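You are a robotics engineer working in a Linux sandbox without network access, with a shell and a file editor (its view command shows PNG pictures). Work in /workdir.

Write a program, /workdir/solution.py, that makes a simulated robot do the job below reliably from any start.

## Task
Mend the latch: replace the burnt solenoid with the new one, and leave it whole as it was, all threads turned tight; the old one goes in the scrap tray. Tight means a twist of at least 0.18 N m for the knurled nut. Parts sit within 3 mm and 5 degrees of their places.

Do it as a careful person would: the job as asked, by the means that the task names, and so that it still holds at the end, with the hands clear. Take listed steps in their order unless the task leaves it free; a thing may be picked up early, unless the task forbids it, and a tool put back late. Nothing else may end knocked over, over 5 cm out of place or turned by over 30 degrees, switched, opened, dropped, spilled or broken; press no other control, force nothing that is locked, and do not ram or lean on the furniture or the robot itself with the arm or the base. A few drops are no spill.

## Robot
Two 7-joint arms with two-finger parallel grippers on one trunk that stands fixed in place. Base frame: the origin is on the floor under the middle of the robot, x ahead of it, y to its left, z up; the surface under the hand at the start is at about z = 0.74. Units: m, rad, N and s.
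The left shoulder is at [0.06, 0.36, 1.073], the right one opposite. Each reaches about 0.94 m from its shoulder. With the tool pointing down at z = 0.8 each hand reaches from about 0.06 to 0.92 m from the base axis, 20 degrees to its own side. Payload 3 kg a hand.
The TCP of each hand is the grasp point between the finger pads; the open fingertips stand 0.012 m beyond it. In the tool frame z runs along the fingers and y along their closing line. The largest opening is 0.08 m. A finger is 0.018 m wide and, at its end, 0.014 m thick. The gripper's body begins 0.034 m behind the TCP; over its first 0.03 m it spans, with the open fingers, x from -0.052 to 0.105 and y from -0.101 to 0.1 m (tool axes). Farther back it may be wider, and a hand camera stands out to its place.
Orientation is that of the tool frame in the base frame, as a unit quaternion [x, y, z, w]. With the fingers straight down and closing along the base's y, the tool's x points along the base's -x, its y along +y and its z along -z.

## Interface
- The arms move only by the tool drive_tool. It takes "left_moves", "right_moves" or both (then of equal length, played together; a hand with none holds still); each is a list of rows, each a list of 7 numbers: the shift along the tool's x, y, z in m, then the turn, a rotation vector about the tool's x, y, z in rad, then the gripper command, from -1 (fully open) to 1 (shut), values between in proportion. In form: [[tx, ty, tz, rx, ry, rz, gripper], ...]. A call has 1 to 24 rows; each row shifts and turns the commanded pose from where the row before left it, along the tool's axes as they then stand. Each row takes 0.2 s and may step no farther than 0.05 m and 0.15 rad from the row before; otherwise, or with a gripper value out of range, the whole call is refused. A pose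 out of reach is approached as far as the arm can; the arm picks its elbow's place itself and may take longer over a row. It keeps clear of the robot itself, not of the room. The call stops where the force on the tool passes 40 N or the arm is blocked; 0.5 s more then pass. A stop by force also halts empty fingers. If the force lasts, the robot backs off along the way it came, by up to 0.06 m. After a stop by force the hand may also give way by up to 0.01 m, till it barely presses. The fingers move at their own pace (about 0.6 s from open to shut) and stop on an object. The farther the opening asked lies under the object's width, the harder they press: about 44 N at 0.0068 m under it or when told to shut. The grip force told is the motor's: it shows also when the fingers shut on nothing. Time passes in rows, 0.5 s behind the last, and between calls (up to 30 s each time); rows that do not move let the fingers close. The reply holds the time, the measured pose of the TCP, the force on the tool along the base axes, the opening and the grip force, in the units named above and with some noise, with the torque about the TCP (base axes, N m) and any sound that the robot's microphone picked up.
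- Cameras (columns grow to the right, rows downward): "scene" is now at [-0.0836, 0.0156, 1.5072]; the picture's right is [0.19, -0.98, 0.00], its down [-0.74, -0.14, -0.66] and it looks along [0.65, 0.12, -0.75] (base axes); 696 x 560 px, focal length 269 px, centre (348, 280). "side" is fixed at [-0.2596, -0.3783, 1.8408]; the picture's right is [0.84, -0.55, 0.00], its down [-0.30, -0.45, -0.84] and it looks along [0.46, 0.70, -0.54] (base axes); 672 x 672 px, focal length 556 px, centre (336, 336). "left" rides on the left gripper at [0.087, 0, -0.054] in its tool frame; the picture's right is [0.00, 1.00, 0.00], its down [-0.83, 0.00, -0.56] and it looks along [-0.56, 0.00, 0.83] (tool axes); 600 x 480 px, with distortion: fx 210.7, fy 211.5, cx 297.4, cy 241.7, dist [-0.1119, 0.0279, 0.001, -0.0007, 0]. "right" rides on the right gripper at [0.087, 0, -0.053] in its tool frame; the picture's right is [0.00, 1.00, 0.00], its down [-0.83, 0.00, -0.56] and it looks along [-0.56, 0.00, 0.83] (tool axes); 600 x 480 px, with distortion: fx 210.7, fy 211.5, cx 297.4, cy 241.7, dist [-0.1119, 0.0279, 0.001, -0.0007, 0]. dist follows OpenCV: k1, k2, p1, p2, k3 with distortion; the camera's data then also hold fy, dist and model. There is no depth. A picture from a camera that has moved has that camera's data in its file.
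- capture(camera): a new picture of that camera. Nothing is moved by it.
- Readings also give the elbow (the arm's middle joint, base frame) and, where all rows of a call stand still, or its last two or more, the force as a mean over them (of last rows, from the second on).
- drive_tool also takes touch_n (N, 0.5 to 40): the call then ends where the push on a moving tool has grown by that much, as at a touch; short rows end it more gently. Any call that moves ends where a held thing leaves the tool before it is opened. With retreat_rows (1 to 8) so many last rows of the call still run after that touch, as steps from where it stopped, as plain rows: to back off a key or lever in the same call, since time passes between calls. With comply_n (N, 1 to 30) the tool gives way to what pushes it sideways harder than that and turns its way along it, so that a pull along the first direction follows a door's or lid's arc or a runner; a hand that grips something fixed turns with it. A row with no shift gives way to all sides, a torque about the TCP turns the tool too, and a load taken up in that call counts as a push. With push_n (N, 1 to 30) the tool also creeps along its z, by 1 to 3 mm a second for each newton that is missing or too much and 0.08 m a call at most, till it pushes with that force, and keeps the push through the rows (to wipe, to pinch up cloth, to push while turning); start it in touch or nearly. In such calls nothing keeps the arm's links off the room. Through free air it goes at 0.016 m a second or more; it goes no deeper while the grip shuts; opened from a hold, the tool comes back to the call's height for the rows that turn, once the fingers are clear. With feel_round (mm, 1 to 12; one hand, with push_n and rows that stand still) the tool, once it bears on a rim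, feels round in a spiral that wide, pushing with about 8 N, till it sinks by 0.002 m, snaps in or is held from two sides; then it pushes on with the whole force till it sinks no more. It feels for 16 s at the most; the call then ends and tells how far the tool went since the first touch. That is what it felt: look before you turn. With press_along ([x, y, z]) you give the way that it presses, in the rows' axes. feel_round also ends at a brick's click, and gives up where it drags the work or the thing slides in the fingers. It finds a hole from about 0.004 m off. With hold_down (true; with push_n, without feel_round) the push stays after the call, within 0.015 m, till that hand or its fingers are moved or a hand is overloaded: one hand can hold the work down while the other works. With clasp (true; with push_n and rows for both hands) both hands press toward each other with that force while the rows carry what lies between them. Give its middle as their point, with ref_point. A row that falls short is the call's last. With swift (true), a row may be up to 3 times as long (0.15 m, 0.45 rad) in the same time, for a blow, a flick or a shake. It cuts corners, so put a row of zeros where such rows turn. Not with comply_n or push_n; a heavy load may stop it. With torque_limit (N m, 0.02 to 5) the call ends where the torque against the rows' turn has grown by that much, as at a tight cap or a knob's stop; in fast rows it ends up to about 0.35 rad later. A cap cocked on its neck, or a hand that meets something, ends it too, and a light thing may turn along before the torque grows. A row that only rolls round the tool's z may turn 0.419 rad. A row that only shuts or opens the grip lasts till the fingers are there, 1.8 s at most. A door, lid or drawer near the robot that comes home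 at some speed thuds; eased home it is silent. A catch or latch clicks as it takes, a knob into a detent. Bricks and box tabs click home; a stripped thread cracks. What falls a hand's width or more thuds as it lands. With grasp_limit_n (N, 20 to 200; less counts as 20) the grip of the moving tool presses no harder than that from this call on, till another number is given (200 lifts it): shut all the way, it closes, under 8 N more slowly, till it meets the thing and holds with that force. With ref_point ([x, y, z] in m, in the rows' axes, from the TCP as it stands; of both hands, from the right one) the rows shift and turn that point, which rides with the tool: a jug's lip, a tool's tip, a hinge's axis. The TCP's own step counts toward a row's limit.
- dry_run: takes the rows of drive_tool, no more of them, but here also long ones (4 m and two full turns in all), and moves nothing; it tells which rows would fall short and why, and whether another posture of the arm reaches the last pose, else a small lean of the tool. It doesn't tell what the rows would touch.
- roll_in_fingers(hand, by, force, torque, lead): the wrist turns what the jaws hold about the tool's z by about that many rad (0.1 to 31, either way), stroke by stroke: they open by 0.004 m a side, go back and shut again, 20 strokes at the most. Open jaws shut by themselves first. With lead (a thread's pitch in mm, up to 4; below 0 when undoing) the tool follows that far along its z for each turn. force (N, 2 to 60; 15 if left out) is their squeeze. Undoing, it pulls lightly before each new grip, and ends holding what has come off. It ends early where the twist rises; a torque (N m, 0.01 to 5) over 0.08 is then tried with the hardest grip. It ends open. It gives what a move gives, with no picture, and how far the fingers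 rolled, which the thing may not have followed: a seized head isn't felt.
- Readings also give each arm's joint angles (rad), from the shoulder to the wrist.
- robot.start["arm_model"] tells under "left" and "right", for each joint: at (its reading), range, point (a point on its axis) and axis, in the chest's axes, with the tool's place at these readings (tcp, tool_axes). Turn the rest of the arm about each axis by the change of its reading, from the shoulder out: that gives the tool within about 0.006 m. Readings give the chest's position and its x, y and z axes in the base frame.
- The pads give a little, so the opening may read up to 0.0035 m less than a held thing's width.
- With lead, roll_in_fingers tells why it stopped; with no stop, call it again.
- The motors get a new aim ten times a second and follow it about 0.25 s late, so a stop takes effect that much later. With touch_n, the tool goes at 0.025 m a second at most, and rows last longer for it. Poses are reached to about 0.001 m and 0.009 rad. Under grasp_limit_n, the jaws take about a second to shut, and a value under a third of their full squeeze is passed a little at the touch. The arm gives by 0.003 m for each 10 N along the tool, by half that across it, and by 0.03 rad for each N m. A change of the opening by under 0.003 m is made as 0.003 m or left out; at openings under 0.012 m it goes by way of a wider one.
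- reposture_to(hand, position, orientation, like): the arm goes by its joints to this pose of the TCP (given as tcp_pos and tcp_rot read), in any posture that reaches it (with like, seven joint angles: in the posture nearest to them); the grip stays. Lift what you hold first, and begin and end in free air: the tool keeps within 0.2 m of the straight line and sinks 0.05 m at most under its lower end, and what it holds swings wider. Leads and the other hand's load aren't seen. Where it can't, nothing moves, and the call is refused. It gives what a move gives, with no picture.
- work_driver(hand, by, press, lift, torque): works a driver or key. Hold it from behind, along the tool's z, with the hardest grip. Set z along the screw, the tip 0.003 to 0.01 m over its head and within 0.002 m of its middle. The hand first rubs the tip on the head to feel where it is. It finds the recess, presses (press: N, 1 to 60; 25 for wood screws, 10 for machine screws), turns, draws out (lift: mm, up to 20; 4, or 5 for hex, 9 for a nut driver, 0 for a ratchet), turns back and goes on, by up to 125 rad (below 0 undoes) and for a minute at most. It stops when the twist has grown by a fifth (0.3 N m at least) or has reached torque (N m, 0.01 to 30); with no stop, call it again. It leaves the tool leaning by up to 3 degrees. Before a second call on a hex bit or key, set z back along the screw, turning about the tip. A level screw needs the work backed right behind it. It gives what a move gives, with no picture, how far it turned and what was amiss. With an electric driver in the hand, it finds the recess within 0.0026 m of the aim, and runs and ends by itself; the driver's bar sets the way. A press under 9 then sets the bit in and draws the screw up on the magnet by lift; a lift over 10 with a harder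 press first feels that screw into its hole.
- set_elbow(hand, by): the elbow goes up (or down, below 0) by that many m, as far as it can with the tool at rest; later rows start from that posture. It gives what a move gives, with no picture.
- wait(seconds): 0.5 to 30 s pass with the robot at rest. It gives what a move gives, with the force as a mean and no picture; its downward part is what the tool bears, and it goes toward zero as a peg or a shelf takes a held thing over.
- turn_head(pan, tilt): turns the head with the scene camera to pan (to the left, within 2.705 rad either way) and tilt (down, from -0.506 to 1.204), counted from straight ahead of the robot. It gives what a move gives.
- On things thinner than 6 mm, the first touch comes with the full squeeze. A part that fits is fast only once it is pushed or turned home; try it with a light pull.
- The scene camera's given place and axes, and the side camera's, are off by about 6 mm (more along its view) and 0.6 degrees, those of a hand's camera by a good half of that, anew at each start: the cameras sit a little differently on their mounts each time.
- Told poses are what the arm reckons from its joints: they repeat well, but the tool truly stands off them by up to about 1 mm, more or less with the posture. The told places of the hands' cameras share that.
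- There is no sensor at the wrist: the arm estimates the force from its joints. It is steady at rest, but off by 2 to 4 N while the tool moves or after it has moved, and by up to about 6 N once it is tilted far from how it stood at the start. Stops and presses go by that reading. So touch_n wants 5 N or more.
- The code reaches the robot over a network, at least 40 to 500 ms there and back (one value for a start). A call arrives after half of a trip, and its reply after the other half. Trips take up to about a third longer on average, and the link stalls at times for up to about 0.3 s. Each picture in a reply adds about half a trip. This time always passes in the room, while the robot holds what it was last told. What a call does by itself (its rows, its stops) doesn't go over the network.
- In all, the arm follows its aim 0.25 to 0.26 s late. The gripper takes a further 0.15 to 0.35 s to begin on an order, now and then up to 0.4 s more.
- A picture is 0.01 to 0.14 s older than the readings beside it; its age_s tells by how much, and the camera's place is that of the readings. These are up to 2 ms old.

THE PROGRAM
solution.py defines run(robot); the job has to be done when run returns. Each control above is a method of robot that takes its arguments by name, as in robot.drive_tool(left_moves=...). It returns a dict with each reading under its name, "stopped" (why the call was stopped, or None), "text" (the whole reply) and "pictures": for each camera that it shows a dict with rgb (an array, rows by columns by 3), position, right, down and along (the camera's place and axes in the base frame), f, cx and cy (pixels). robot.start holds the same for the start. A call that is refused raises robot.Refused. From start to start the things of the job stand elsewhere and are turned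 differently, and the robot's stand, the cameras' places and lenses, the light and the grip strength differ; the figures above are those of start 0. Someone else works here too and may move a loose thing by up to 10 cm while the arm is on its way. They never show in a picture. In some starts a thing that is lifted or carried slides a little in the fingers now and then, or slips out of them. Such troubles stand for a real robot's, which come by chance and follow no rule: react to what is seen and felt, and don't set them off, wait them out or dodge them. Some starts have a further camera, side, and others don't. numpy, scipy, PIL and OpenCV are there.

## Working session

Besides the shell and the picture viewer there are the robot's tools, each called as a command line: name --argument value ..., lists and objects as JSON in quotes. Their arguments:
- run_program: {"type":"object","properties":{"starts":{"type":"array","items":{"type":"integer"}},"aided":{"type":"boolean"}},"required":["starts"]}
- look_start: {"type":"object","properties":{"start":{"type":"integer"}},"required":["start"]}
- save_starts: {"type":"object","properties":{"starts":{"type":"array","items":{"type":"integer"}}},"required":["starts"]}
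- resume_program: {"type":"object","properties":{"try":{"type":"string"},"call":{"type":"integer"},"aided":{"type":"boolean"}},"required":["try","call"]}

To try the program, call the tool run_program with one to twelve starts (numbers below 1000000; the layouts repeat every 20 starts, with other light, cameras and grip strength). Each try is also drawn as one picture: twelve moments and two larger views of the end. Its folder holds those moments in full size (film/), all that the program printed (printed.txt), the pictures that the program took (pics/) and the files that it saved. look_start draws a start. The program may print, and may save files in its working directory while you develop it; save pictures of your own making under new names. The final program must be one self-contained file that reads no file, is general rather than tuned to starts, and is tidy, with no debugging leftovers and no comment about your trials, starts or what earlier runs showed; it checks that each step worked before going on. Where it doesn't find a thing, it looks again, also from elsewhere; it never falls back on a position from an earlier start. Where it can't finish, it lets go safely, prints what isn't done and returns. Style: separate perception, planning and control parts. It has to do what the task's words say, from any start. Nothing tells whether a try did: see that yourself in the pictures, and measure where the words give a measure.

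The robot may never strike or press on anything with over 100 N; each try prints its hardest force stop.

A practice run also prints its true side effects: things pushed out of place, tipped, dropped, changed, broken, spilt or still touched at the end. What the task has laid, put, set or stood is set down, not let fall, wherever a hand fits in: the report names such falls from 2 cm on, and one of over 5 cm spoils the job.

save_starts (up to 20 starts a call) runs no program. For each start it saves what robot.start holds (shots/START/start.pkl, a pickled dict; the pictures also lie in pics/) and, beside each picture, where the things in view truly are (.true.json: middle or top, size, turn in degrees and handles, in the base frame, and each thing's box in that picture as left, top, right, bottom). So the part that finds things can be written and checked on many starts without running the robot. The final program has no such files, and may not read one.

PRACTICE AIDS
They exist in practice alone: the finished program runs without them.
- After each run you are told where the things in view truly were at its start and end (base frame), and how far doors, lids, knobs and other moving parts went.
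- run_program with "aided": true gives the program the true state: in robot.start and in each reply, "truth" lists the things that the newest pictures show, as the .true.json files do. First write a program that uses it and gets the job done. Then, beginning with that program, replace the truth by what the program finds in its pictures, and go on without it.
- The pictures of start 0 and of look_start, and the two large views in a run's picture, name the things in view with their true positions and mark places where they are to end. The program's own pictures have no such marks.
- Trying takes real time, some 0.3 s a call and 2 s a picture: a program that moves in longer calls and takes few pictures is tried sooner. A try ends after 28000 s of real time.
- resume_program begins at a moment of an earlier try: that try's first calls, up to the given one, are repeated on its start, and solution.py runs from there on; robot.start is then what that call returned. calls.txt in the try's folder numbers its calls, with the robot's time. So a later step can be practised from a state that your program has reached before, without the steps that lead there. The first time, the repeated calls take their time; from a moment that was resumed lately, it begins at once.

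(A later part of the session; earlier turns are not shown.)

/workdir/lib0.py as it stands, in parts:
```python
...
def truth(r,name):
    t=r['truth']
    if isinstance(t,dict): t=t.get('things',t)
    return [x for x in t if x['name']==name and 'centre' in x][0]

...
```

View /workdir/tmp/b.png

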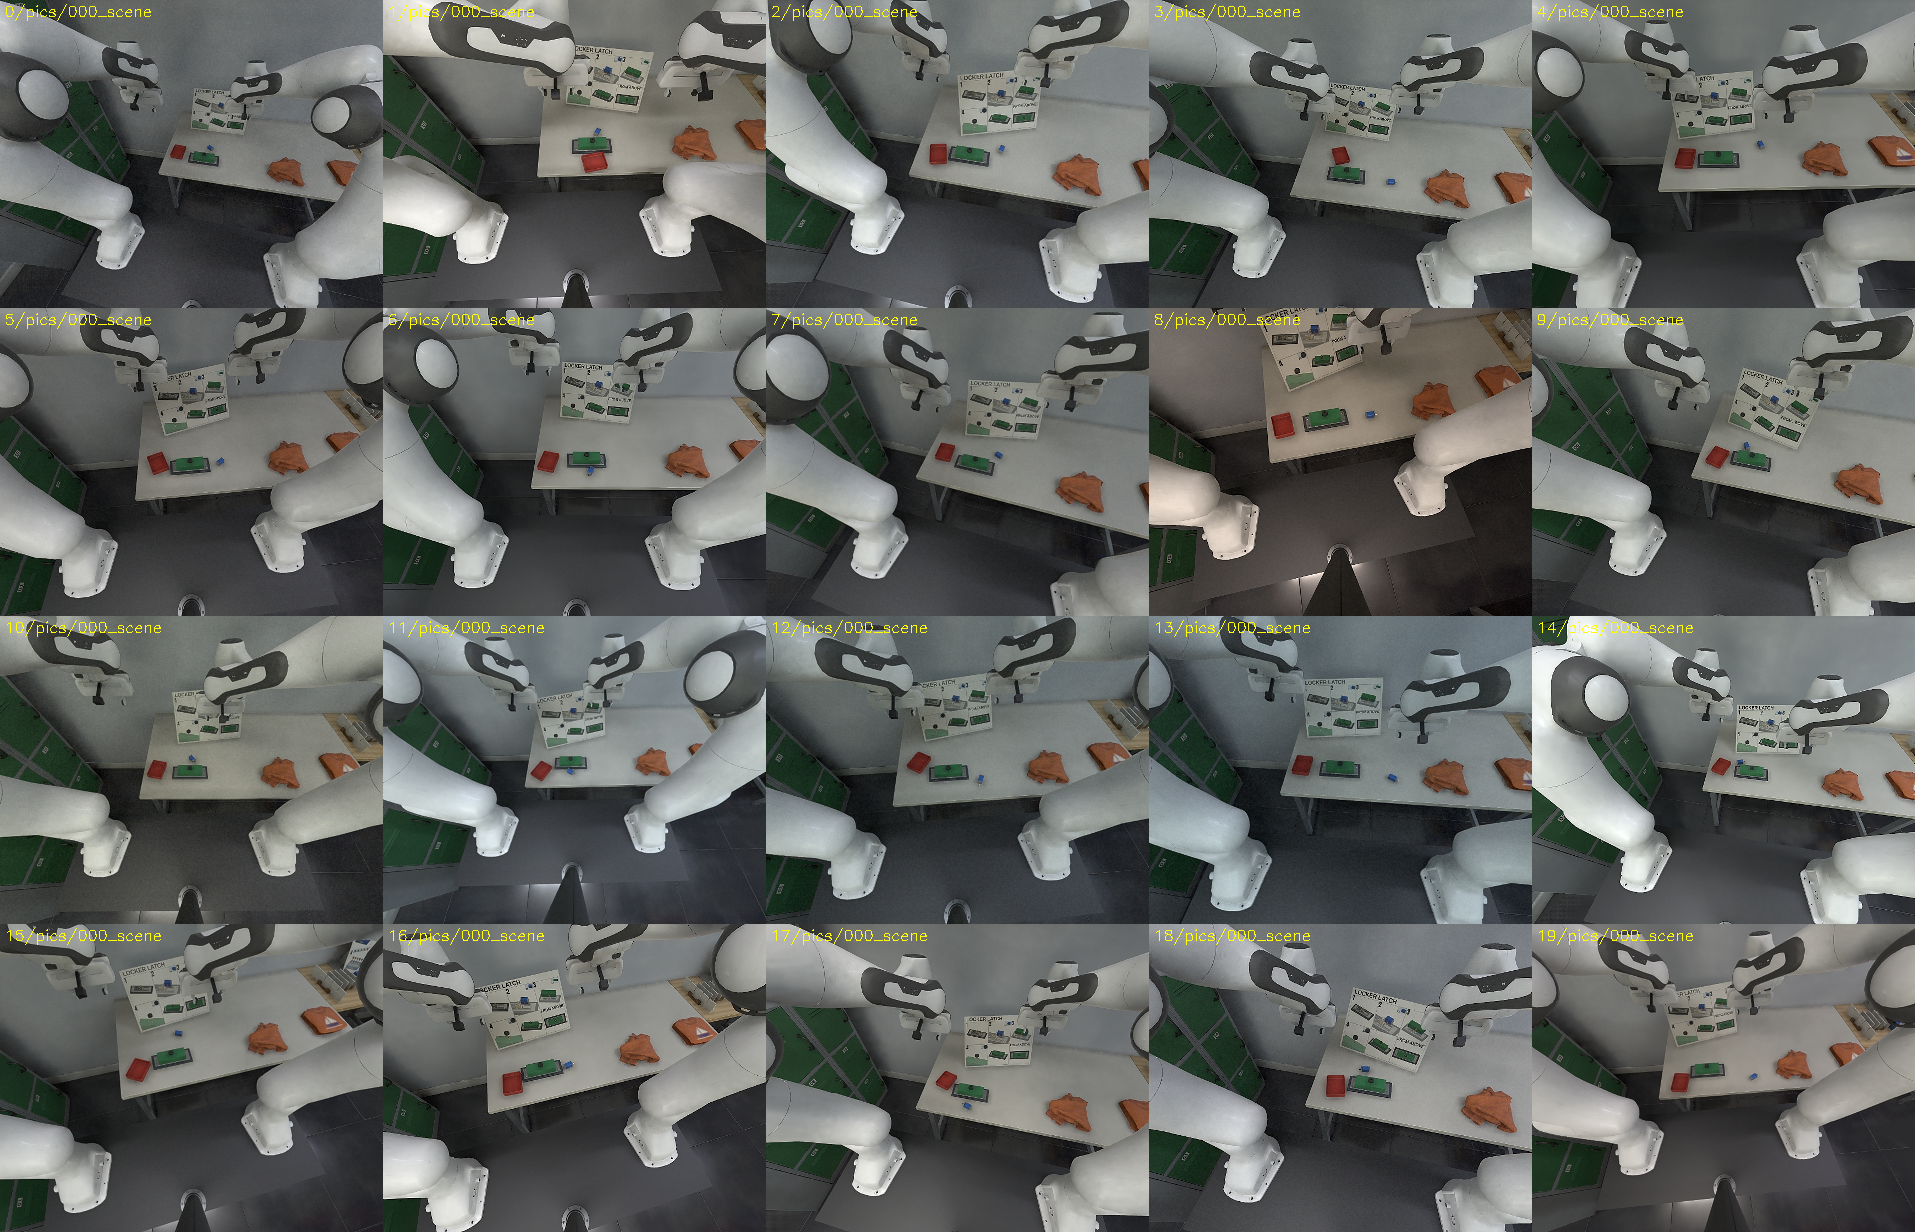

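View /workdir/tmp/a.png

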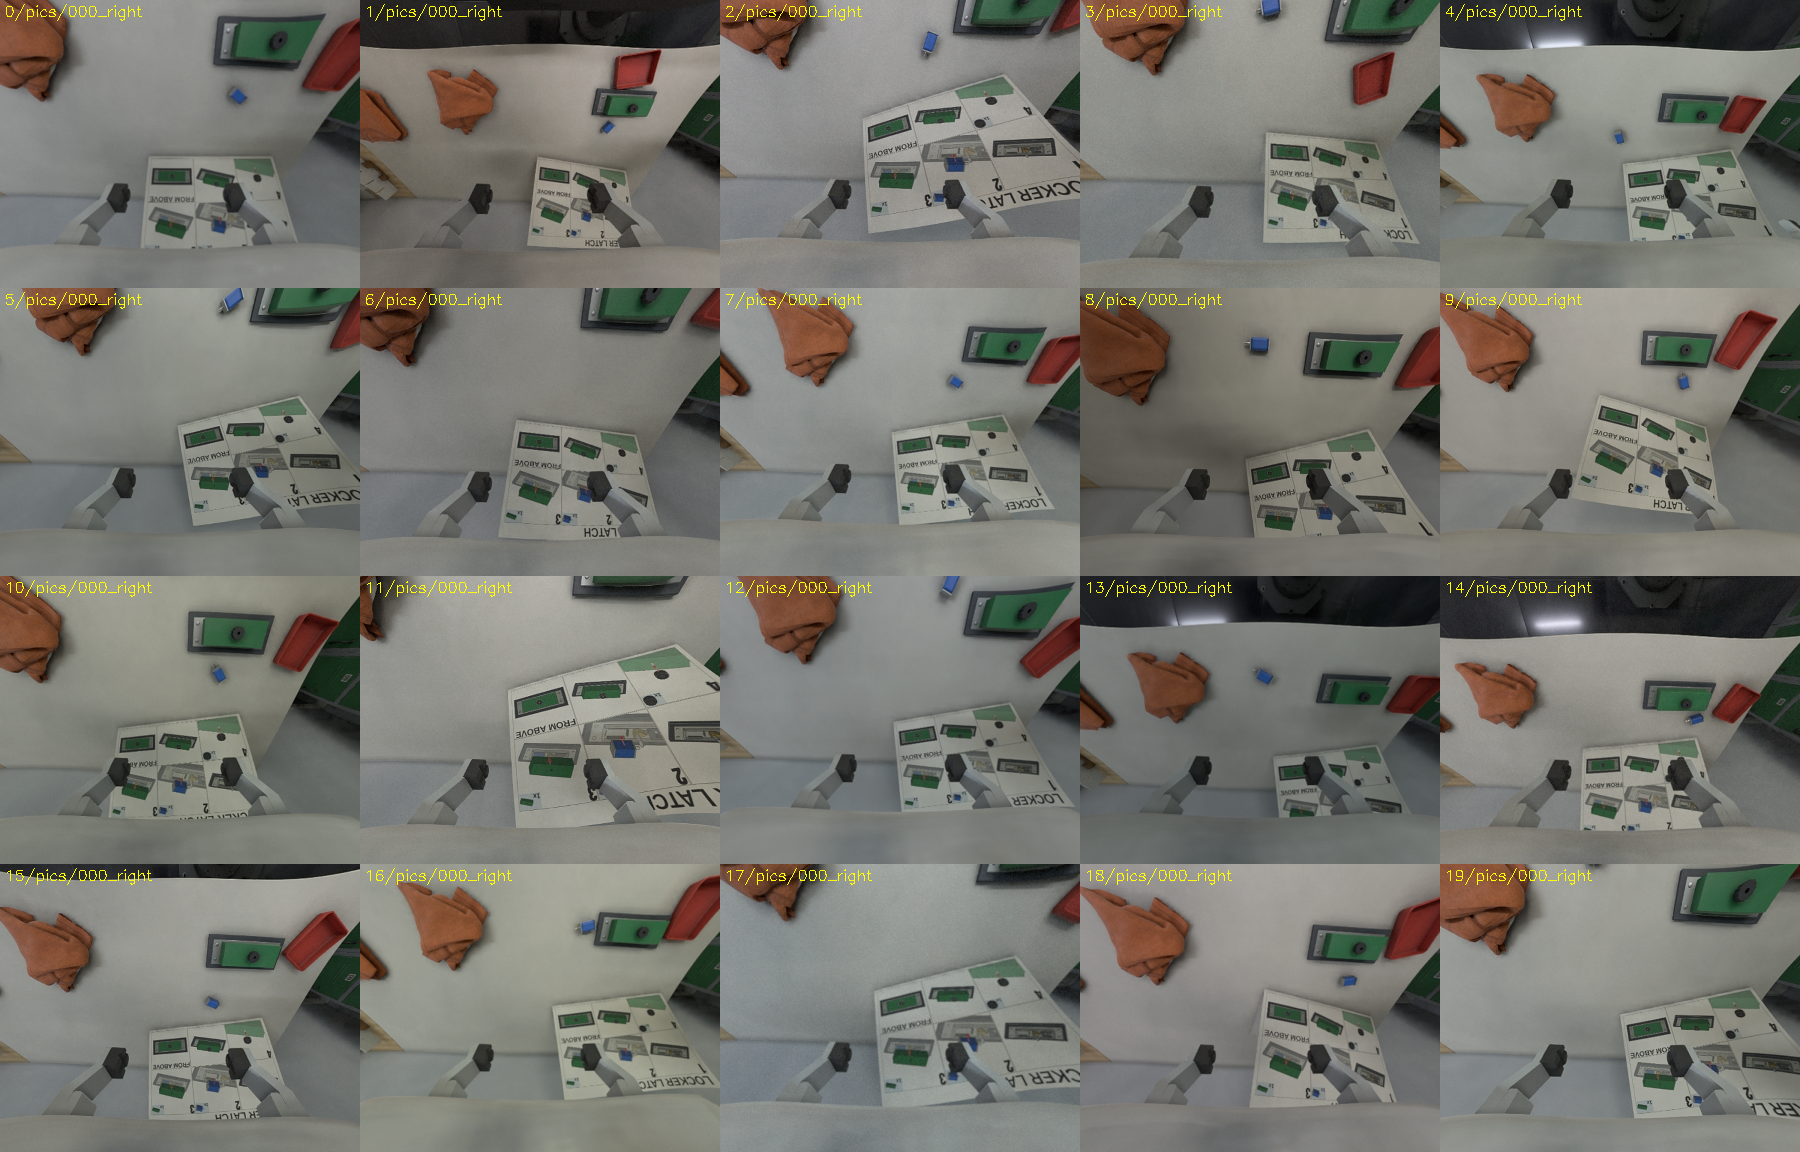

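```bash
mkdir -p /workdir/src; cd /workdir; df -h . | tail -1; cat > src/a_head.py <<'E'
"""Mend the locker latch: swap its burnt solenoid for the new one and close it again.

The file has five parts: the shapes of the things, perception (pictures to poses),
planning (poses to hand targets), control (hand targets to robot calls) and the job.
A pose is a 4 x 4 matrix in the base frame; a thing's origin is the middle of its
underside and its x runs along its length.
"""
from dataclasses import dataclass

import cv2
import numpy as np
from scipy import ndimage
from scipy.spatial import ConvexHull
from scipy.spatial.transform import Rotation

TABLE = 0.74


class Trouble(Exception):
    """A step of the job could not be done."""


E
cat > src/b_shapes.py <<'E'
# ---------------------------------------------------------------------------
# Shapes
# ---------------------------------------------------------------------------

def shift(x=0.0, y=0.0, z=0.0, rx=0.0, ry=0.0, rz=0.0):
    """The pose made of a translation and a rotation vector."""
    pose = np.eye(4)
    pose[:3, :3] = Rotation.from_rotvec([rx, ry, rz]).as_matrix()
    pose[:3, 3] = x, y, z
    return pose


def apply(pose, points):
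    return np.asarray(points) @ pose[:3, :3].T + pose[:3, 3]


def heading(pose):
    return float(np.arctan2(pose[1, 0], pose[0, 0]))


def wrapped(angle):
    return (angle + np.pi) % (2 * np.pi) - np.pi


def apart(one, other):
    """Level distance between two poses."""
    return float(np.linalg.norm(one[:2, 3] - other[:2, 3]))


class Solid:
    """A convex body of one colour, with sample points along its edges."""

    def __init__(self, colour, corners, spacing=0.0025):
        self.colour = colour
        self.corners = np.array(corners, float)
        hull = ConvexHull(self.corners)
        self.planes = np.unique(hull.equations.round(7), axis=0)
        samples = []
        for face, neighbours in enumerate(hull.neighbors):
            for opposite, other in enumerate(neighbours):
                normals = hull.equations[[face, other], :3]
                if other < face or normals[0] @ normals[1] > 0.9999:
                    continue
                a, b = self.corners[np.delete(hull.simplices[face], opposite)]
                length = np.linalg.norm(b - a)
                count = int(length / spacing)
                samples += [(a + (b - a) * (k + 0.5) / count, (b - a) / length, *normals)
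                            for k in range(count)]
        self.samples = np.array(samples).reshape(-1, 4, 3)

    def outline(self, eye):
        """Points and directions of the edges that bound the body as seen from eye."""
        facing = np.einsum("nkd,nd->nk", self.samples[:, 2:], eye - self.samples[:, 0]) > 0
        rim = self.samples[facing[:, 0] != facing[:, 1]]
        return rim[:, 0], rim[:, 1]

    def entry(self, eye, rays):
        """The multiple of each ray at which it enters the body (inf for a miss)."""
        speed = rays @ self.planes[:, :3].T
        height = self.planes[:, :3] @ eye + self.planes[:, 3]
        crossing = -height / np.where(abs(speed) < 1e-12, 1e-12, speed)
        enter = np.where(speed < 0, crossing, -np.inf).max(axis=1)
        leave = np.where(speed >= 0, crossing, np.inf).min(axis=1)
        return np.where((enter < leave) & (leave > 0), enter, np.inf)


def box(xs, ys, zs):
    return [(x, y, z) for x in xs for y in ys for z in zs]


def slab(length, width, bottom, top):
    return box((-length / 2, length / 2), (-width / 2, width / 2), (bottom, top))


def drum(radius, bottom, top, sides=24):
    angles = np.arange(sides) * 2 * np.pi / sides
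    return [(radius * np.cos(a), radius * np.sin(a), z) for a in angles for z in (bottom, top)]


def bar(xs, width, bottom, top, bevel):
    """A bar along x whose four long edges are bevelled."""
    half = width / 2
    return (box(xs, (-half, half), (bottom + bevel, top - bevel))
            + box(xs, (bevel - half, half - bevel), (bottom, top)))


def solenoid_solids(colour):
    return (Solid(colour, bar((-0.0175, 0.0175), 0.022, 0.001, 0.023, 0.0015)),
            Solid("steel", box((-0.020, -0.0175), (-0.012, 0.012), (0, 0.024))),
            Solid("steel", box((0.0175, 0.020), (-0.012, 0.012), (0, 0.024))))


@dataclass(frozen=True)
class Part:
    """A loose thing. Its first solid is the one it is recognised by."""
    name: str
    solids: tuple
    length: float
    width: float
    height: float
    grasp_z: float = 0.0      # of the TCP over the underside
    jaw_gap: float = 0.0      # opening of the jaws on the way to it

    @property
    def colour(self):
        return self.solids[0].colour


NUT = Part("nut", (Solid("black", drum(0.0128, 0, 0.016)),), 0.026, 0.026, 0.016, 0.0145, 0.042)
COVER = Part("cover", (Solid("green", slab(0.136, 0.052, 0, 0.032)),), 0.136, 0.052, 0.032, 0.024, 0.08)
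NEW = Part("new solenoid", solenoid_solids("blue"), 0.040, 0.024, 0.024, 0.024, 0.042)
OLD = Part("burnt solenoid", solenoid_solids("brown"), 0.040, 0.024, 0.024, 0.024, 0.042)
TRAY = Part("scrap tray", (Solid("red", slab(0.110, 0.085, 0, 0.025), 0.005),), 0.110, 0.085, 0.025)

# The latch's origin is on the table under its stud; its x runs from the pocket to the stud.
PLATE_Z = 0.013
STUD_Z = 0.054
LATCH_BASE = (Solid("dark", slab(0.200, 0.084, 0, 0.0097), 0.004),
              Solid("steel", slab(0.176, 0.060, 0.010, PLATE_Z), 0.004))
LATCH_RIM = Solid("steel", slab(0.128, 0.044, PLATE_Z, 0.023), 1.0)
SEAT = {NEW: shift(x=-0.038, z=PLATE_Z), OLD: shift(x=-0.038, z=PLATE_Z),
        COVER: shift(z=PLATE_Z), NUT: shift(z=PLATE_Z + COVER.height)}


def placed(solids, pose):
    """A scene is a list of (solid, pose)."""
    return [(solid, pose) for solid in solids]


def hand_solids(opening):
    """Fingers and palm in the tool frame, as far as they hide things from the hand's camera."""
    half = opening / 2 + 0.001
    solids = [Solid("hand", box((-0.06, 0.05), (-0.11, 0.11), (-0.06, -0.030)), 1.0)]
    for side in (-1, 1):
        pad = box((-0.011, 0.011), (side * half, side * (half + 0.017)), (-0.014, 0.014))
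        link = (box((-0.011, 0.011), (side * (half + 0.004), side * (half + 0.022)), (-0.008, 0.002))
                + box((-0.014, 0.014), (side * (half + 0.018), side * (half + 0.062)), (-0.04,)))
        solids += [Solid("hand", pad, 1.0), Solid("hand", link, 1.0)]
    return solids


E
cat > src/c_see.py <<'E'
# ---------------------------------------------------------------------------
# Perception
# ---------------------------------------------------------------------------

# How each colour stands out, as weights on red, green and blue. Where two colours
# meet, the one listed first shows the edge.
CONTRAST = {"blue": (-0.6, -0.4, 1.0), "green": (-0.6, 1.0, -0.4), "red": (1.0, -0.5, -0.5),
            "black": (-0.3, -0.4, -0.3), "brown": (-0.2, -0.4, -0.4), "dark": (-0.4, -0.4, -0.2)}
VIVID = ("blue", "green", "red")


class View:
    """A picture with its camera. Colours are scaled so that the table is about (1, 1, 1)."""

    def __init__(self, picture, hides=()):
        self.told = camera_pose(picture)
        self.pose = self.told
        self.hides = list(hides)
        self.focal = np.array([picture["f"], picture.get("fy", picture["f"])], float)
        self.centre = np.array([picture["cx"], picture["cy"]], float)
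        self.dist = np.array(picture.get("dist", np.zeros(5)), float)
        image = np.asarray(picture["rgb"], np.float32)
        some = image[::4, ::4].reshape(-1, 3)
        pale = some[some.min(axis=1) >= np.median(some.min(axis=1))]
        self.image = image / np.maximum(np.median(pale, axis=0), 1.0)
        self.size = np.array(image.shape[1::-1])

    @property
    def eye(self):
        return self.pose[:3, 3]

    def pixels(self, points, pose=None):
        """Where points show; those far off the axis or behind the camera go out of the picture."""
        local = apply(np.linalg.inv(self.pose if pose is None else pose), points)
        x, y = (local[..., k] / np.maximum(local[..., 2], 1e-4) for k in (0, 1))
        k1, k2, p1, p2, k3 = self.dist
        r = np.minimum(x * x + y * y, 6.0)
        gain = 1 + r * (k1 + r * (k2 + r * k3))
        bent = np.stack([x * gain + 2 * p1 * x * y + p2 * (r + 2 * x * x),
                         y * gain + 2 * p2 * x * y + p1 * (r + 2 * y * y)], axis=-1)
        return bent * self.focal + self.centre

    def shows(self, pixels, border=3):
        return np.all((pixels > border) & (pixels < self.size - 1 - border), axis=-1)

    def on_level(self, pixel, z):
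        """The point at height z that a pixel shows, or None."""
        matrix = np.array([[self.focal[0], 0, self.centre[0]], [0, self.focal[1], self.centre[1]], [0, 0, 1]])
        flat = cv2.undistortPoints(np.array([[pixel]], float), matrix, self.dist)[0, 0]
        ray = self.pose[:3, :3] @ np.append(flat, 1.0)
        return self.eye + ray * (z - self.eye[2]) / ray[2] if ray[2] < -0.1 else None

    def colours(self, pixels):
        """The picture's colours at an array of pixels."""
        where = np.moveaxis(pixels[..., ::-1], -1, 0)
        return np.stack([ndimage.map_coordinates(self.image[..., k], where, order=1, mode="nearest")
                         for k in range(3)], axis=-1)

    def first_hit(self, scene, points):
        """On the ray to each point: the first colour met, and the share of the way at which it is met."""
        scene = list(scene) + self.hides
        shares = [np.full(len(points), 1e9)]
        for solid, pose in scene:
            shares.append(solid.entry(apply(np.linalg.inv(pose), self.eye), (points - self.eye) @ pose[:3, :3]))
        names = np.array(["table"] + [solid.colour for solid, _ in scene])
        return names[np.argmin(shares, axis=0)], np.min(shares, axis=0)


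def camera_pose(picture):
    pose = np.eye(4)
    pose[:3, :3] = Rotation.from_matrix(np.c_[picture["right"], picture["down"], picture["along"]]).as_matrix()
    pose[:3, 3] = picture["position"]
    return pose


def looks(colour, rgb):
    """Which of an array of table-scaled colours pass for the named one."""
    red, green, blue = np.moveaxis(rgb, -1, 0)
    light = rgb.max(axis=-1)
    if colour == "blue":
        return (blue - red > 0.33 * light + 0.06) & (blue - green > 0.15 * light + 0.03)
    if colour == "green":
        return (green - red > 0.22 * light + 0.03) & (green - blue > 0.10 * light + 0.02)
    if colour == "red":
        return (red - green > 0.36 * light + 0.03) & (green - blue < 0.19 * (red - blue))
    if colour == "brown":
        return (red - green > 0.08 * light + 0.005) & (red - green < 0.4 * light) & (light < 0.65)
    if colour == "black":
        return (light < 0.45) & (light - rgb.min(axis=-1) < 0.1)
    return (light > 0.55) & (light - rgb.min(axis=-1) < 0.16 * light)


def blobs(view, part, z=TABLE):
    """Rough poses (score, pose) for each patch of the part's colour that has its outline, best first."""
    corners = part.solids[0].corners
    mask = looks(part.colour, cv2.GaussianBlur(view.image, (0, 0), 0.8))
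    contours, _ = cv2.findContours(mask.astype(np.uint8), cv2.RETR_LIST, cv2.CHAIN_APPROX_NONE)
    found = []
    for contour in contours:
        if cv2.contourArea(contour, oriented=True) > -12:
            continue
        rim = np.concatenate([contour[:, 0] + step for step in ((0.5, 0), (-0.5, 0), (0, 0.5), (0, -0.5))])
        patch = cv2.convexHull(rim.astype(np.float32))
        area, middle = polygon_measures(patch)
        spot = view.on_level(middle, z + part.height / 2)
        if spot is None or cv2.contourArea(contour) < 0.4 * area:
            continue
        best = (0.0, None)
        for angle in np.arange(0, np.pi, np.pi / 24) if part.length > part.width else [0.0]:
            pose = shift(spot[0], spot[1], z, rz=angle)
            shape = cv2.convexHull(view.pixels(apply(pose, corners)).astype(np.float32))
            size, centre = polygon_measures(shape)
            if not 0.3 < area / max(size, 1e-6) < 3:
                break
            common = cv2.intersectConvexConvex(patch, (shape + middle - centre).astype(np.float32))[0]
            score = common / (area + size - common)
            drawn = view.on_level(centre, z + part.height / 2)
            if drawn is not None and best[0] < score <= 1:
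                pose[:2, 3] += (spot - drawn)[:2]
                best = (score, pose)
        if best[1] is not None:
            found.append(best)
    return sorted(found, key=lambda pair: -pair[0])


def polygon_measures(polygon):
    moments = cv2.moments(polygon)
    area = max(moments["m00"], 1e-9)
    return area, np.array([moments["m10"], moments["m01"]]) / area


def expected_edges(view, scene, around):
    """The scene's visible colour edges: points, pixels, normals in the picture, contrast along them."""
    points, along = [], []
    for solid, pose in scene:
        rim, directions = solid.outline(apply(np.linalg.inv(pose), view.eye))
        points.append(apply(pose, rim))
        along.append(directions @ pose[:3, :3].T)
    points, along = np.concatenate(points), np.concatenate(along)
    rays = points - view.eye
    reach = np.linalg.norm(rays, axis=1, keepdims=True)
    aside = np.cross(rays, along)
    aside *= 1.5 * reach / view.focal[0] / np.maximum(np.linalg.norm(aside, axis=1, keepdims=True), 1e-9)
    everything = list(scene) + list(around)
    ahead, behind = (view.first_hit(everything, points + sign * aside)[0] for sign in (1, -1))
    bare = view.first_hit(everything, points)[1] > 1 - 0.0004 / reach[:, 0]
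    contrast = np.zeros((len(points), 3))
    for colour, weights in reversed(CONTRAST.items()):
        usable = (ahead != behind) & (((ahead != "hand") & (behind != "hand")) | (colour in VIVID))
        contrast[usable & (ahead == colour)] = weights
        contrast[usable & (behind == colour)] = np.negative(weights)
    pixels = view.pixels(points)
    keep = bare & contrast.any(axis=1) & view.shows(pixels, 8)
    points, along, aside, pixels, contrast = (a[keep] for a in (points, along, aside, pixels, contrast))
    normals = (view.pixels(points + 1e-4 * along) - pixels)[:, ::-1] * (1, -1)
    normals *= np.sign(np.sum(normals * (view.pixels(points + aside) - pixels), axis=1, keepdims=True))
    return points, pixels, normals / np.maximum(np.linalg.norm(normals, axis=1, keepdims=True), 1e-12), contrast


def match_edges(view, scene, around, span):
    """Looks for each expected edge within span pixels: points, found pixels, normals, number expected."""
    points, pixels, normals, contrast = expected_edges(view, scene, around)
    steps = np.arange(-span - 2, span + 2.01, 0.5)
    tangents = normals[:, ::-1] * (1, -1)
    grid = (pixels[:, None, None] + steps[:, None, None] * normals[:, None, None]
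            + np.array([-1.0, 0.0, 1.0])[:, None] * tangents[:, None, None])
    profile = np.einsum("nskc,nc->ns", view.colours(grid), contrast) / 3
    slope = 2 * ndimage.gaussian_filter1d(profile, 1.6, axis=1, order=1, mode="nearest")
    peak = np.argmax((slope * (1 - 0.3 * (steps / span) ** 2))[:, 4:-4], axis=1) + 4
    rows = np.arange(len(peak))
    for _ in range(2):
        peak += np.argmax(np.stack([slope[rows, peak + k] for k in (-1, 0, 1)]), axis=0) - 1
    before, top, after = (slope[rows, peak + k] for k in (-1, 0, 1))
    offset = steps[peak] + 0.25 * (before - after) / np.minimum(before - 2 * top + after, -1e-9)
    good = (top > 0.02) & (top >= before) & (top >= after)
    return points[good], (pixels + offset[:, None] * normals)[good], normals[good], len(points)


@dataclass
class Fit:
    pose: np.ndarray
    mount: np.ndarray     # the correction of the camera's told pose
    support: float        # the share of the expected edges that the pictures show


def fit(views, scene, pose, slack, around=(), mount_slack=(0,) * 6, spans=(12, 6, 3, 2)):
    """Fits the pose of a scene, given in its own frame, to the edges in the views.

    slack and mount_slack tell how far the scene and the camera's mount may be off, along
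    and about their own axes; the views are left with the corrected mount.
    """
    scale = np.array([*slack, *mount_slack], float)
    free = np.flatnonzero(scale)
    cameras = [view.pose for view in views]
    state = np.zeros(12)

    def misses(state, matches):
        body, mount = pose @ shift(*state[:6]), shift(*state[6:])
        return np.concatenate([np.sum((view.pixels(apply(body, points), camera @ mount) - pixels) * normals, axis=1)
                               for view, camera, (points, pixels, normals) in zip(views, cameras, matches)])

    for span in spans:
        body = pose @ shift(*state[:6])
        matches, expected = [], 0
        for view in views:
            points, pixels, normals, count = match_edges(view, [(s, body @ p) for s, p in scene], around, span)
            matches.append((apply(np.linalg.inv(body), points), pixels, normals))
            expected += count
        miss = misses(state, matches)
        slopes = np.stack([(misses(state + 1e-3 * scale * np.eye(12)[k], matches) - miss) * 1e3 for k in free], 1)
        step = np.zeros(len(free))
        for tolerance in np.geomspace(span, max(0.15 * span, 0.5), 6):
            weighted = slopes.T / (1 + ((miss + slopes @ step) / tolerance) ** 2)
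            step = -np.linalg.solve(weighted @ slopes + np.eye(len(free)), weighted @ miss + state[free] / scale[free])
        state[free] += step * scale[free]
        for view, camera in zip(views, cameras):
            view.pose = camera @ shift(*state[6:])
    close = np.count_nonzero(abs(misses(state, matches)) < 1.2)
    return Fit(pose @ shift(*state[:6]), np.linalg.inv(views[0].told) @ views[0].pose, close / max(expected, 12))


E
cat src/a_head.py src/b_shapes.py src/c_see.py > core.py
cat > t1.py <<'E'
from core import *
import pickle,json,time
for cam in ('scene','right','left'):
  print(cam)
  for s in range(20):
    d=pickle.load(open(f'shots/{s}/start.pkl','rb'))
    t=json.load(open(f'shots/{s}/pics/000_{cam}.true.json'))
    if isinstance(t,dict): t=t.get('things',t)
    T={x['name']:x for x in t if 'centre' in x}
    v=View(d['pictures'][cam]);o=f'{s:2d} '
    t0=time.time()
    for part,z,n in ((COVER,0.753,'latch cover'),(NEW,.74,'solenoid'),(TRAY,.74,'scrap tray')):
        b=blobs(v,part,z)
        if n not in T: o+=' | - '+str([round(x[0],2) for x in b[:2]]);continue
        c=np.array(T[n]['centre'][:2]);good=[x for x in b if np.linalg.norm(x[1][:2,3]-c)<0.035];bad=[x for x in b if np.linalg.norm(x[1][:2,3]-c)>=0.035]
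        o+=' | '+(f"{good[0][0]:.2f} {np.round((good[0][1][:2,3]-c)*1000)} {(np.degrees(heading(good[0][1]))-T[n]['yaw']+90)%180-90:4.0f}" if good else 'MISS')+' '+str([round(float(x[0]),2) for x in bad[:2]])
    print(o,round(time.time()-t0,2))
E
python3 t1.py
```

```text
/dev/vda        252G  1.8G   80G   3% /
scene
 0  | 0.96 [-8.  3.]    0 [0.79, 0.55] | 0.76 [-8.  3.]   35 [0.86] | 0.90 [-9.  4.]    4 [] 0.15
 1  | 0.96 [ 3. -3.]    0 [0.82, 0.74] | 0.62 [ 6. -3.]    1 [0.87] | 0.94 [ 4. -4.]   -2 [] 0.16
 2  | 0.96 [ 2. -5.]    0 [0.73, 0.49] | 0.62 [ 5. -7.]    1 [0.85] | 0.95 [ 4. -3.]    1 [] 0.14
 3  | 0.96 [2. 1.]    0 [0.71, 0.64] | 0.75 [3. 5.]  -20 [0.86] | 0.93 [3. 2.]   -0 [] 0.15
 4  | 0.97 [-3. 12.]    0 [0.7, 0.63] | 0.64 [-1. 13.]   -8 [0.88, 0.34] | 0.92 [-2. 12.]   -2 [] 0.1
 5  | 0.97 [-8.  5.]    0 [0.65, 0.64] | 0.72 [-7.  6.]   11 [0.86] | 0.93 [-8.  3.]   -3 [] 0.09
 6  | 0.94 [ 0. -3.]    0 [0.68, 0.65] | 0.71 [12. -8.]   -2 [0.85] | 0.93 [ 1. -3.]   -1 [] 0.09
 7  | 0.96 [3. 8.]    0 [0.61, 0.58] | 0.78 [5. 4.]   20 [0.84] | 0.94 [ 5. 12.]   -1 [] 0.09
 8  | 0.95 [18.  4.]    0 [0.67, 0.65] | 0.89 [21.  6.]   -4 [0.79, 0.39] | 0.97 [17.  6.]    2 [] 0.09
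 9  | 0.95 [1. 9.]    0 [0.66, 0.62] | 0.60 [17. 12.]  -11 [0.82, 0.33] | 0.95 [ 6. 10.]   -1 [] 0.09
10  | 0.95 [-8.  7.]    0 [0.78, 0.72] | 0.64 [ 1. 15.]   53 [] | 0.90 [-7.  7.]   -2 [] 0.12
11  | 0.93 [-7.  9.]    0 [0.6, 0.52] | 0.77 [ 3. 16.]    2 [0.87] | 0.89 [-3.  8.]    2 [] 0.11
12  | 0.97 [-2.  3.]    0 [0.64, 0.53] | 0.65 [ 9. -1.]   -0 [0.86] | 0.91 [-1.  2.]    2 [] 0.13
13  | 0.97 [ 2. -1.]    0 [0.59, 0.56] | 0.85 [6. 4.]    8 [0.85, 0.38] | 0.92 [ 6. -0.]    4 [] 0.12
14  | 0.94 [ 4. -4.]    0 [0.72, 0.67] | 0.75 [ 5. -0.]  -21 [0.86] | 0.93 [ 3. -2.]   -2 [] 0.13
15  | 0.96 [-1. -8.]    0 [0.71, 0.53] | 0.78 [ -2. -13.]   18 [0.86, 0.74] | 0.90 [  1. -10.]    1 [] 0.12
16  | 0.97 [-6. -4.]    0 [0.67, 0.62] | 0.79 [-5.  0.]  -15 [0.86, 0.34] | 0.93 [-3. -4.]    2 [] 0.11
17  | 0.95 [2. 8.]    0 [0.64, 0.58] | 0.85 [0. 4.]    3 [0.88] | 0.94 [ 6. 11.]    4 [] 0.12
18  | 0.96 [-5. -7.]    0 [0.64, 0.55] | 0.82 [ -3. -13.]   -9 [0.83, 0.35] | 0.94 [-4. -7.]    2 [] 0.12
19  | 0.95 [ 2. -8.]    0 [0.69, 0.51] | 0.69 [ 0. -7.]    6 [0.89, 0.44] | 0.93 [ 5. -8.]   -0 [] 0.13
right
 0  | 0.88 [ 1. -5.]    0 [0.72, 0.38] | 0.74 [-1. -4.]   -2 [] | 0.53 [ 11. -22.]   72 [] 0.08
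 1  | 0.95 [0. 1.]    0 [0.89, 0.7] | 0.86 [-3.  5.]   -6 [0.84, 0.51] | 0.91 [ 0. -0.]    5 [] 0.09
 2  | MISS [0.92, 0.31] | 0.86 [-5. -0.]    1 [0.83, 0.39] | MISS [] 0.08
 3  | 0.51 [ 9. -1.]   -8 [0.92, 0.35] | 0.74 [-5.  8.]  -12 [0.87] | 0.90 [-2.  8.]   -0 [] 0.09
 4  | 0.98 [-2. -2.]    0 [0.86, 0.64] | 0.70 [-3. -1.]    0 [0.49] | 0.89 [-2. -4.]   -2 [] 0.09
 5  | MISS [0.93, 0.35] | 0.76 [-9. 11.]   -4 [0.47] | MISS [] 0.08
 6  | 0.53 [10. -1.]   -8 [0.85, 0.38] | MISS [0.76] | MISS [] 0.08
 7  | 0.95 [-2. -6.]    0 [0.84, 0.48] | 0.73 [-6. -5.]   -3 [0.77] | 0.71 [  2. -10.]   59 [] 0.09
 8  | 0.95 [-3.  0.]    0 [0.65, 0.41] | 0.93 [-3.  4.]    3 [] | 0.45 [ 13. -23.]   55 [] 0.09
 9  | 0.95 [-0.  3.]    0 [0.78, 0.65] | 0.79 [8. 5.]    4 [0.72, 0.56] | 0.81 [2. 1.]    6 [] 0.1
10  | 0.95 [ 3. -4.]    0 [0.83, 0.69] | 0.76 [ 9. -0.]    0 [0.8] | 0.81 [  6. -10.]    6 [] 0.09
11  | MISS [0.73, 0.35] | MISS [] | MISS [] 0.08
12  | 0.82 [ 1. -5.]    0 [0.92, 0.36] | 0.52 [ 8. -1.]  -53 [0.85] | 0.71 [ 1. -6.]   84 [] 0.09
13  | 0.98 [-1. -3.]    0 [0.77, 0.5] | 0.88 [5. 3.]    0 [] | 0.81 [ 3. -6.]   -4 [] 0.08
14  | 0.97 [-3.  4.]    0 [0.75, 0.68] | 0.78 [-3. 12.]   24 [0.85] | 0.93 [-2.  7.]   -2 [] 0.09
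15  | 0.94 [-2.  5.]    0 [0.83, 0.74] | 0.77 [-2.  1.]   -4 [0.76] | 0.85 [-2.  7.]    8 [] 0.09
16  | 0.93 [  7. -10.]    0 [0.61, 0.45] | 0.77 [5. 1.]    0 [0.59] | 0.60 [ 12. -24.]   70 [] 0.09
17  | MISS [0.95, 0.33] | MISS [0.78, 0.78] | MISS [] 0.08
18  | 0.96 [4. 2.]    0 [0.88, 0.46] | 0.71 [3. 1.]   -9 [0.79] | 0.66 [13. -9.]   47 [] 0.09
19  | 0.80 [-8.  3.]   -8 [0.71, 0.43] | MISS [0.65, 0.6] | MISS [] 0.08
left
 0  | 0.95 [2. 9.]    0 [0.7, 0.66] | 0.77 [-5.  2.]  -25 [0.71, 0.62] | 0.90 [0. 4.]   -4 [] 0.09
 1  | 0.95 [ 1. -6.]    0 [0.73, 0.67] | 0.72 [-0. -6.]    1 [] | 0.93 [-1. -5.]    5 [] 0.09
 2  | MISS [0.69, 0.59] | MISS [] | MISS [] 0.07
 3  | 0.96 [ 1. -1.]    0 [0.68, 0.65] | 0.55 [  0. -10.]   -5 [0.86] | 0.96 [ 3. -1.]   -0 [] 0.09
 4  | MISS [0.72, 0.7] | 0.50 [4. 7.]  -82 [0.59] | 0.77 [19. -1.]   -2 [] 0.09
 5  | MISS [0.68, 0.67] | MISS [0.83, 0.53] | 0.50 [19.  4.]   72 [] 0.08
 6  | MISS [0.64, 0.63] | MISS [0.88, 0.5] | MISS [] 0.09
 7  | 0.97 [ 0. -3.]    0 [0.81, 0.67] | 0.79 [ -5. -13.]    4 [] | 0.96 [-0. -2.]   -1 [] 0.09
 8  | MISS [0.64, 0.53] | MISS [0.8, 0.47] | MISS [] 0.08
 9  | 0.98 [ 3. -4.]    0 [0.8, 0.71] | 0.87 [ 9. -3.]    4 [0.72, 0.35] | 0.96 [ 2. -4.]   -1 [] 0.1
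10  | 0.86 [-1.  7.]    0 [0.76, 0.7] | 0.75 [-0.  5.]  -22 [0.73, 0.49] | 0.92 [-2.  1.]   -2 [] 0.09
11  | MISS [0.64, 0.6] | MISS [0.53] | MISS [] 0.07
12  | 0.92 [ 1. -3.]    0 [0.74, 0.64] | 0.56 [ 8. -3.]  -53 [] | 0.96 [ 1. -5.]    2 [] 0.08
13  | 0.97 [ 1. -2.]    0 [0.67, 0.66] | MISS [] | 0.94 [ 1. -2.]   -4 [] 0.08
14  | 0.96 [-5. -4.]    0 [0.72, 0.66] | 0.73 [-6. -4.]   -6 [0.87, 0.52] | 0.95 [-7. -2.]   -2 [] 0.09
15  | 0.79 [-5.  7.]    0 [0.65, 0.61] | 0.70 [-13.  -9.]   11 [0.68, 0.62] | 0.76 [-2.  1.]  -59 [] 0.09
16  | 0.91 [ 2. -2.]    0 [0.77, 0.63] | 0.43 [ 0. -8.]    0 [] | 0.84 [ 8. -2.]    2 [] 0.08
17  | 0.96 [-4. -1.]    0 [0.68, 0.68] | 0.72 [ -8. -10.]   -4 [] | 0.94 [-4. -0.]   -4 [] 0.09
18  | 0.97 [3. 1.]    0 [0.74, 0.64] | 0.68 [  5. -12.]    6 [0.55] | 0.96 [2. 0.]    2 [] 0.09
19  | MISS [0.7, 0.7] | MISS [0.75, 0.43] | MISS [] 0.07
```

```bash
cd /workdir; cat > dbg.py <<'E'
from core import *
import pickle
def draw(view,scene,around=(),span=3,sc=2,crop=None,gain=150):
    im=np.clip(255*(np.clip(view.image*gain/255,0,1))**0.75,0,255).astype(np.uint8)[:,:,::-1]
    im=cv2.resize(im,None,fx=sc,fy=sc,interpolation=cv2.INTER_CUBIC)
    P=lambda p:tuple(np.round((np.array(p)+0.5)*sc*16-8).astype(int).tolist())
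    for s,pose in view.hides:
        pts,_=Solid('x',s.corners,0.002).outline(apply(np.linalg.inv(pose),view.eye))
        for p in view.pixels(apply(pose,pts)): cv2.circle(im,P(p),8,(255,128,0),-1,cv2.LINE_AA,4)
    if scene:
        pts,px,n,c=expected_edges(view,scene,around)
        for p in px: cv2.circle(im,P(p),12,(0,255,255),-1,cv2.LINE_AA,4)
        pts,px,n,c=match_edges(view,scene,around,span)
        for p in px: cv2.circle(im,P(p),10,(255,0,255),-1,cv2.LINE_AA,4)
    if crop: im=im[crop[1]*sc:crop[3]*sc,crop[0]*sc:crop[2]*sc]
    return np.ascontiguousarray(im)
def sheet(ims,cols,path='tmp/a.png'):
    ims=list(ims)
    while len(ims)%cols: ims.append(ims[0]*0)
    cv2.imwrite(path,np.vstack([np.hstack(ims[i:i+cols]) for i in range(0,len(ims),cols)]))
def old(path,opening=0.08,mount=None):
    p=pickle.load(open(path,'rb'));T=np.eye(4);T[:3,:3]=p['R'];T[:3,3]=p['tcp']
    v=View(p,placed(hand_solids(opening),T));v.tool=T;v.truth={x['name']:x for x in (p['truth'] or []) if 'centre' in x}
    if mount is not None: v.pose=v.told@mount
    return v
def ps(P): return str(np.round(P[:3,3]*1000,2))+' '+str(np.round(np.degrees(Rotation.from_matrix(P[:3,:3]).as_euler('xyz')),2))
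E
cat > t2.py <<'E'
from dbg import *
import time
closed=placed(LATCH_BASE,np.eye(4))+placed(COVER.solids,SEAT[COVER])+placed(NUT.solids,SEAT[NUT])
vs=[old(f'runs/002_start3/latch{i}.pkl') for i in (1,2,3)]
for v in vs: print(ps(v.tool))
print(vs[0].truth)
t=time.time()
f=fit(vs,closed,shift(0.402,0.047,0.74,rz=np.pi/2),(0.01,0.01,0,0,0,0.05),mount_slack=(0.004,)*3+(0.007,)*3,spans=(16,10,5,3,2))
print(ps(f.pose),ps(f.mount),f.support,time.time()-t)
x=np.load('tmp/x3.npy')[9:15];M=shift(*x);print(ps(M))
ims=[draw(v,[(s,f.pose@p) for s,p in closed],sc=2,crop=(60,0,540,420)) for v in vs]
for n,w in (('n830',.042),('n790',.042),('n764',.042),('n1',.042),('c830',.08),('c800',.08),('c764',.08),('k830',.042),('k790',.042),('k754',.042)):
    v=old(f'runs/010_start3/{n}.pkl',w,M)
    part,name={'n':(NEW,'solenoid'),'c':(COVER,'latch cover'),'k':(NUT,'knurled nut')}[n[0]]
    T=v.truth[name];c=np.array(T['centre']);a=np.radians(T['yaw'])
    if part is NEW: c[:2]+=0.006*np.array([np.cos(a),np.sin(a)])
    b=[x for x in blobs(v,part) if np.linalg.norm(x[1][:2,3]-c[:2])<0.03]
    p0=b[0][1] if b else shift(c[0]+0.002,c[1]-0.002,0.74,rz=a)
    g=fit([v],placed(part.solids,np.eye(4)),p0,(0.01,0.01,0,0,0,0.2))
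    print(n,round(b[0][0],2) if b else None,np.round((p0[:2,3]-c[:2])*1000,1),np.round((g.pose[:2,3]-c[:2])*1000,2),round((np.degrees(heading(g.pose)-a)+90)%180-90,2),round(g.support,2))
    if n in('n790','n764','n1','c800','k754','k790'): ims.append(draw(v,placed(part.solids,g.pose),sc=2,crop=(60,0,540,420)))
sheet(ims[:4],2);sheet(ims[4:8],2,'tmp/b.png')
E
python3 t2.py
```

```text
[398.   50.6 893.9] [ 179.89    0.   -180.  ]
[398.4  50.5 822.7] [ 1.8e+02 -1.1e-01  1.8e+02]
[448.1  50.7 823.3] [ 180.     -0.23 -179.89]
{'solenoid': {'name': 'solenoid', 'centre': [0.387, -0.186, 0.752], 'size': [0.052, 0.024, 0.024], 'yaw': 102.0, 'tilt': 0, 'foot_top_z': [0.74, 0.764]}, 'latch cover': {'name': 'latch cover', 'centre': [0.398, 0.051, 0.769], 'size': [0.136, 0.052, 0.032], 'yaw': -90.0, 'tilt': 0, 'foot_top_z': [0.753, 0.785]}, 'knurled nut': {'name': 'knurled nut', 'centre': [0.398, 0.051, 0.793], 'size': [0.026, 0.026, 0.016], 'yaw': -90.0, 'tilt': 0, 'foot_top_z': [0.785, 0.801]}, 'scrap tray': {'name': 'scrap tray', 'centre': [0.522, 0.1, 0.752], 'size': [0.11, 0.085, 0.025], 'yaw': 23.0, 'tilt': 0, 'foot_top_z': [0.74, 0.765]}, 'leaflet': {'name': 'leaflet', 'centre': [0.804, 0.018, 0.873], 'size': [0.42, 0.193, 0.265], 'yaw': -95.0, 'tilt': 0, 'foot_top_z': [0.74, 1.005]}}
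[397.87  52.96 740.  ] [ 0.    0.   90.25] [-1.81 -2.57  5.28] [-0.33  0.21 -0.03] 0.9413953488372093 0.21361684799194336
[-3.26 -2.1   6.81] [-0.4   0.04  0.19]
n830 0.71 [ 2.3 -6.7] [ 0.48 -0.38] -0.31 0.76
n790 0.64 [  3.8 -11.1] [ 1.   -0.47] -0.02 0.68
n764 0.54 [  4.4 -17.1] [  4.96 -17.  ] 3.86 0.2
n1 0.91 [ 1.1 -0.2] [ 1.38 -1.67] -0.15 0.6
c830 0.82 [0.1 1.8] [1.09 0.22] -0.09 0.97
c800 0.73 [-0.8  2.7] [0.33 0.07] -0.35 0.79
c764 0.44 [-17.    6.4] [-12.72   4.33] 22.03 0.06
k830 0.87 [1.2 0.6] [0.97 3.08] -3.33 0.69
k790 0.89 [1.2 0.6] [1.09 4.29] 6.83 0.53
k754 0.64 [-27.3   2.4] [-31.09   5.66] -2.0 0.25
```

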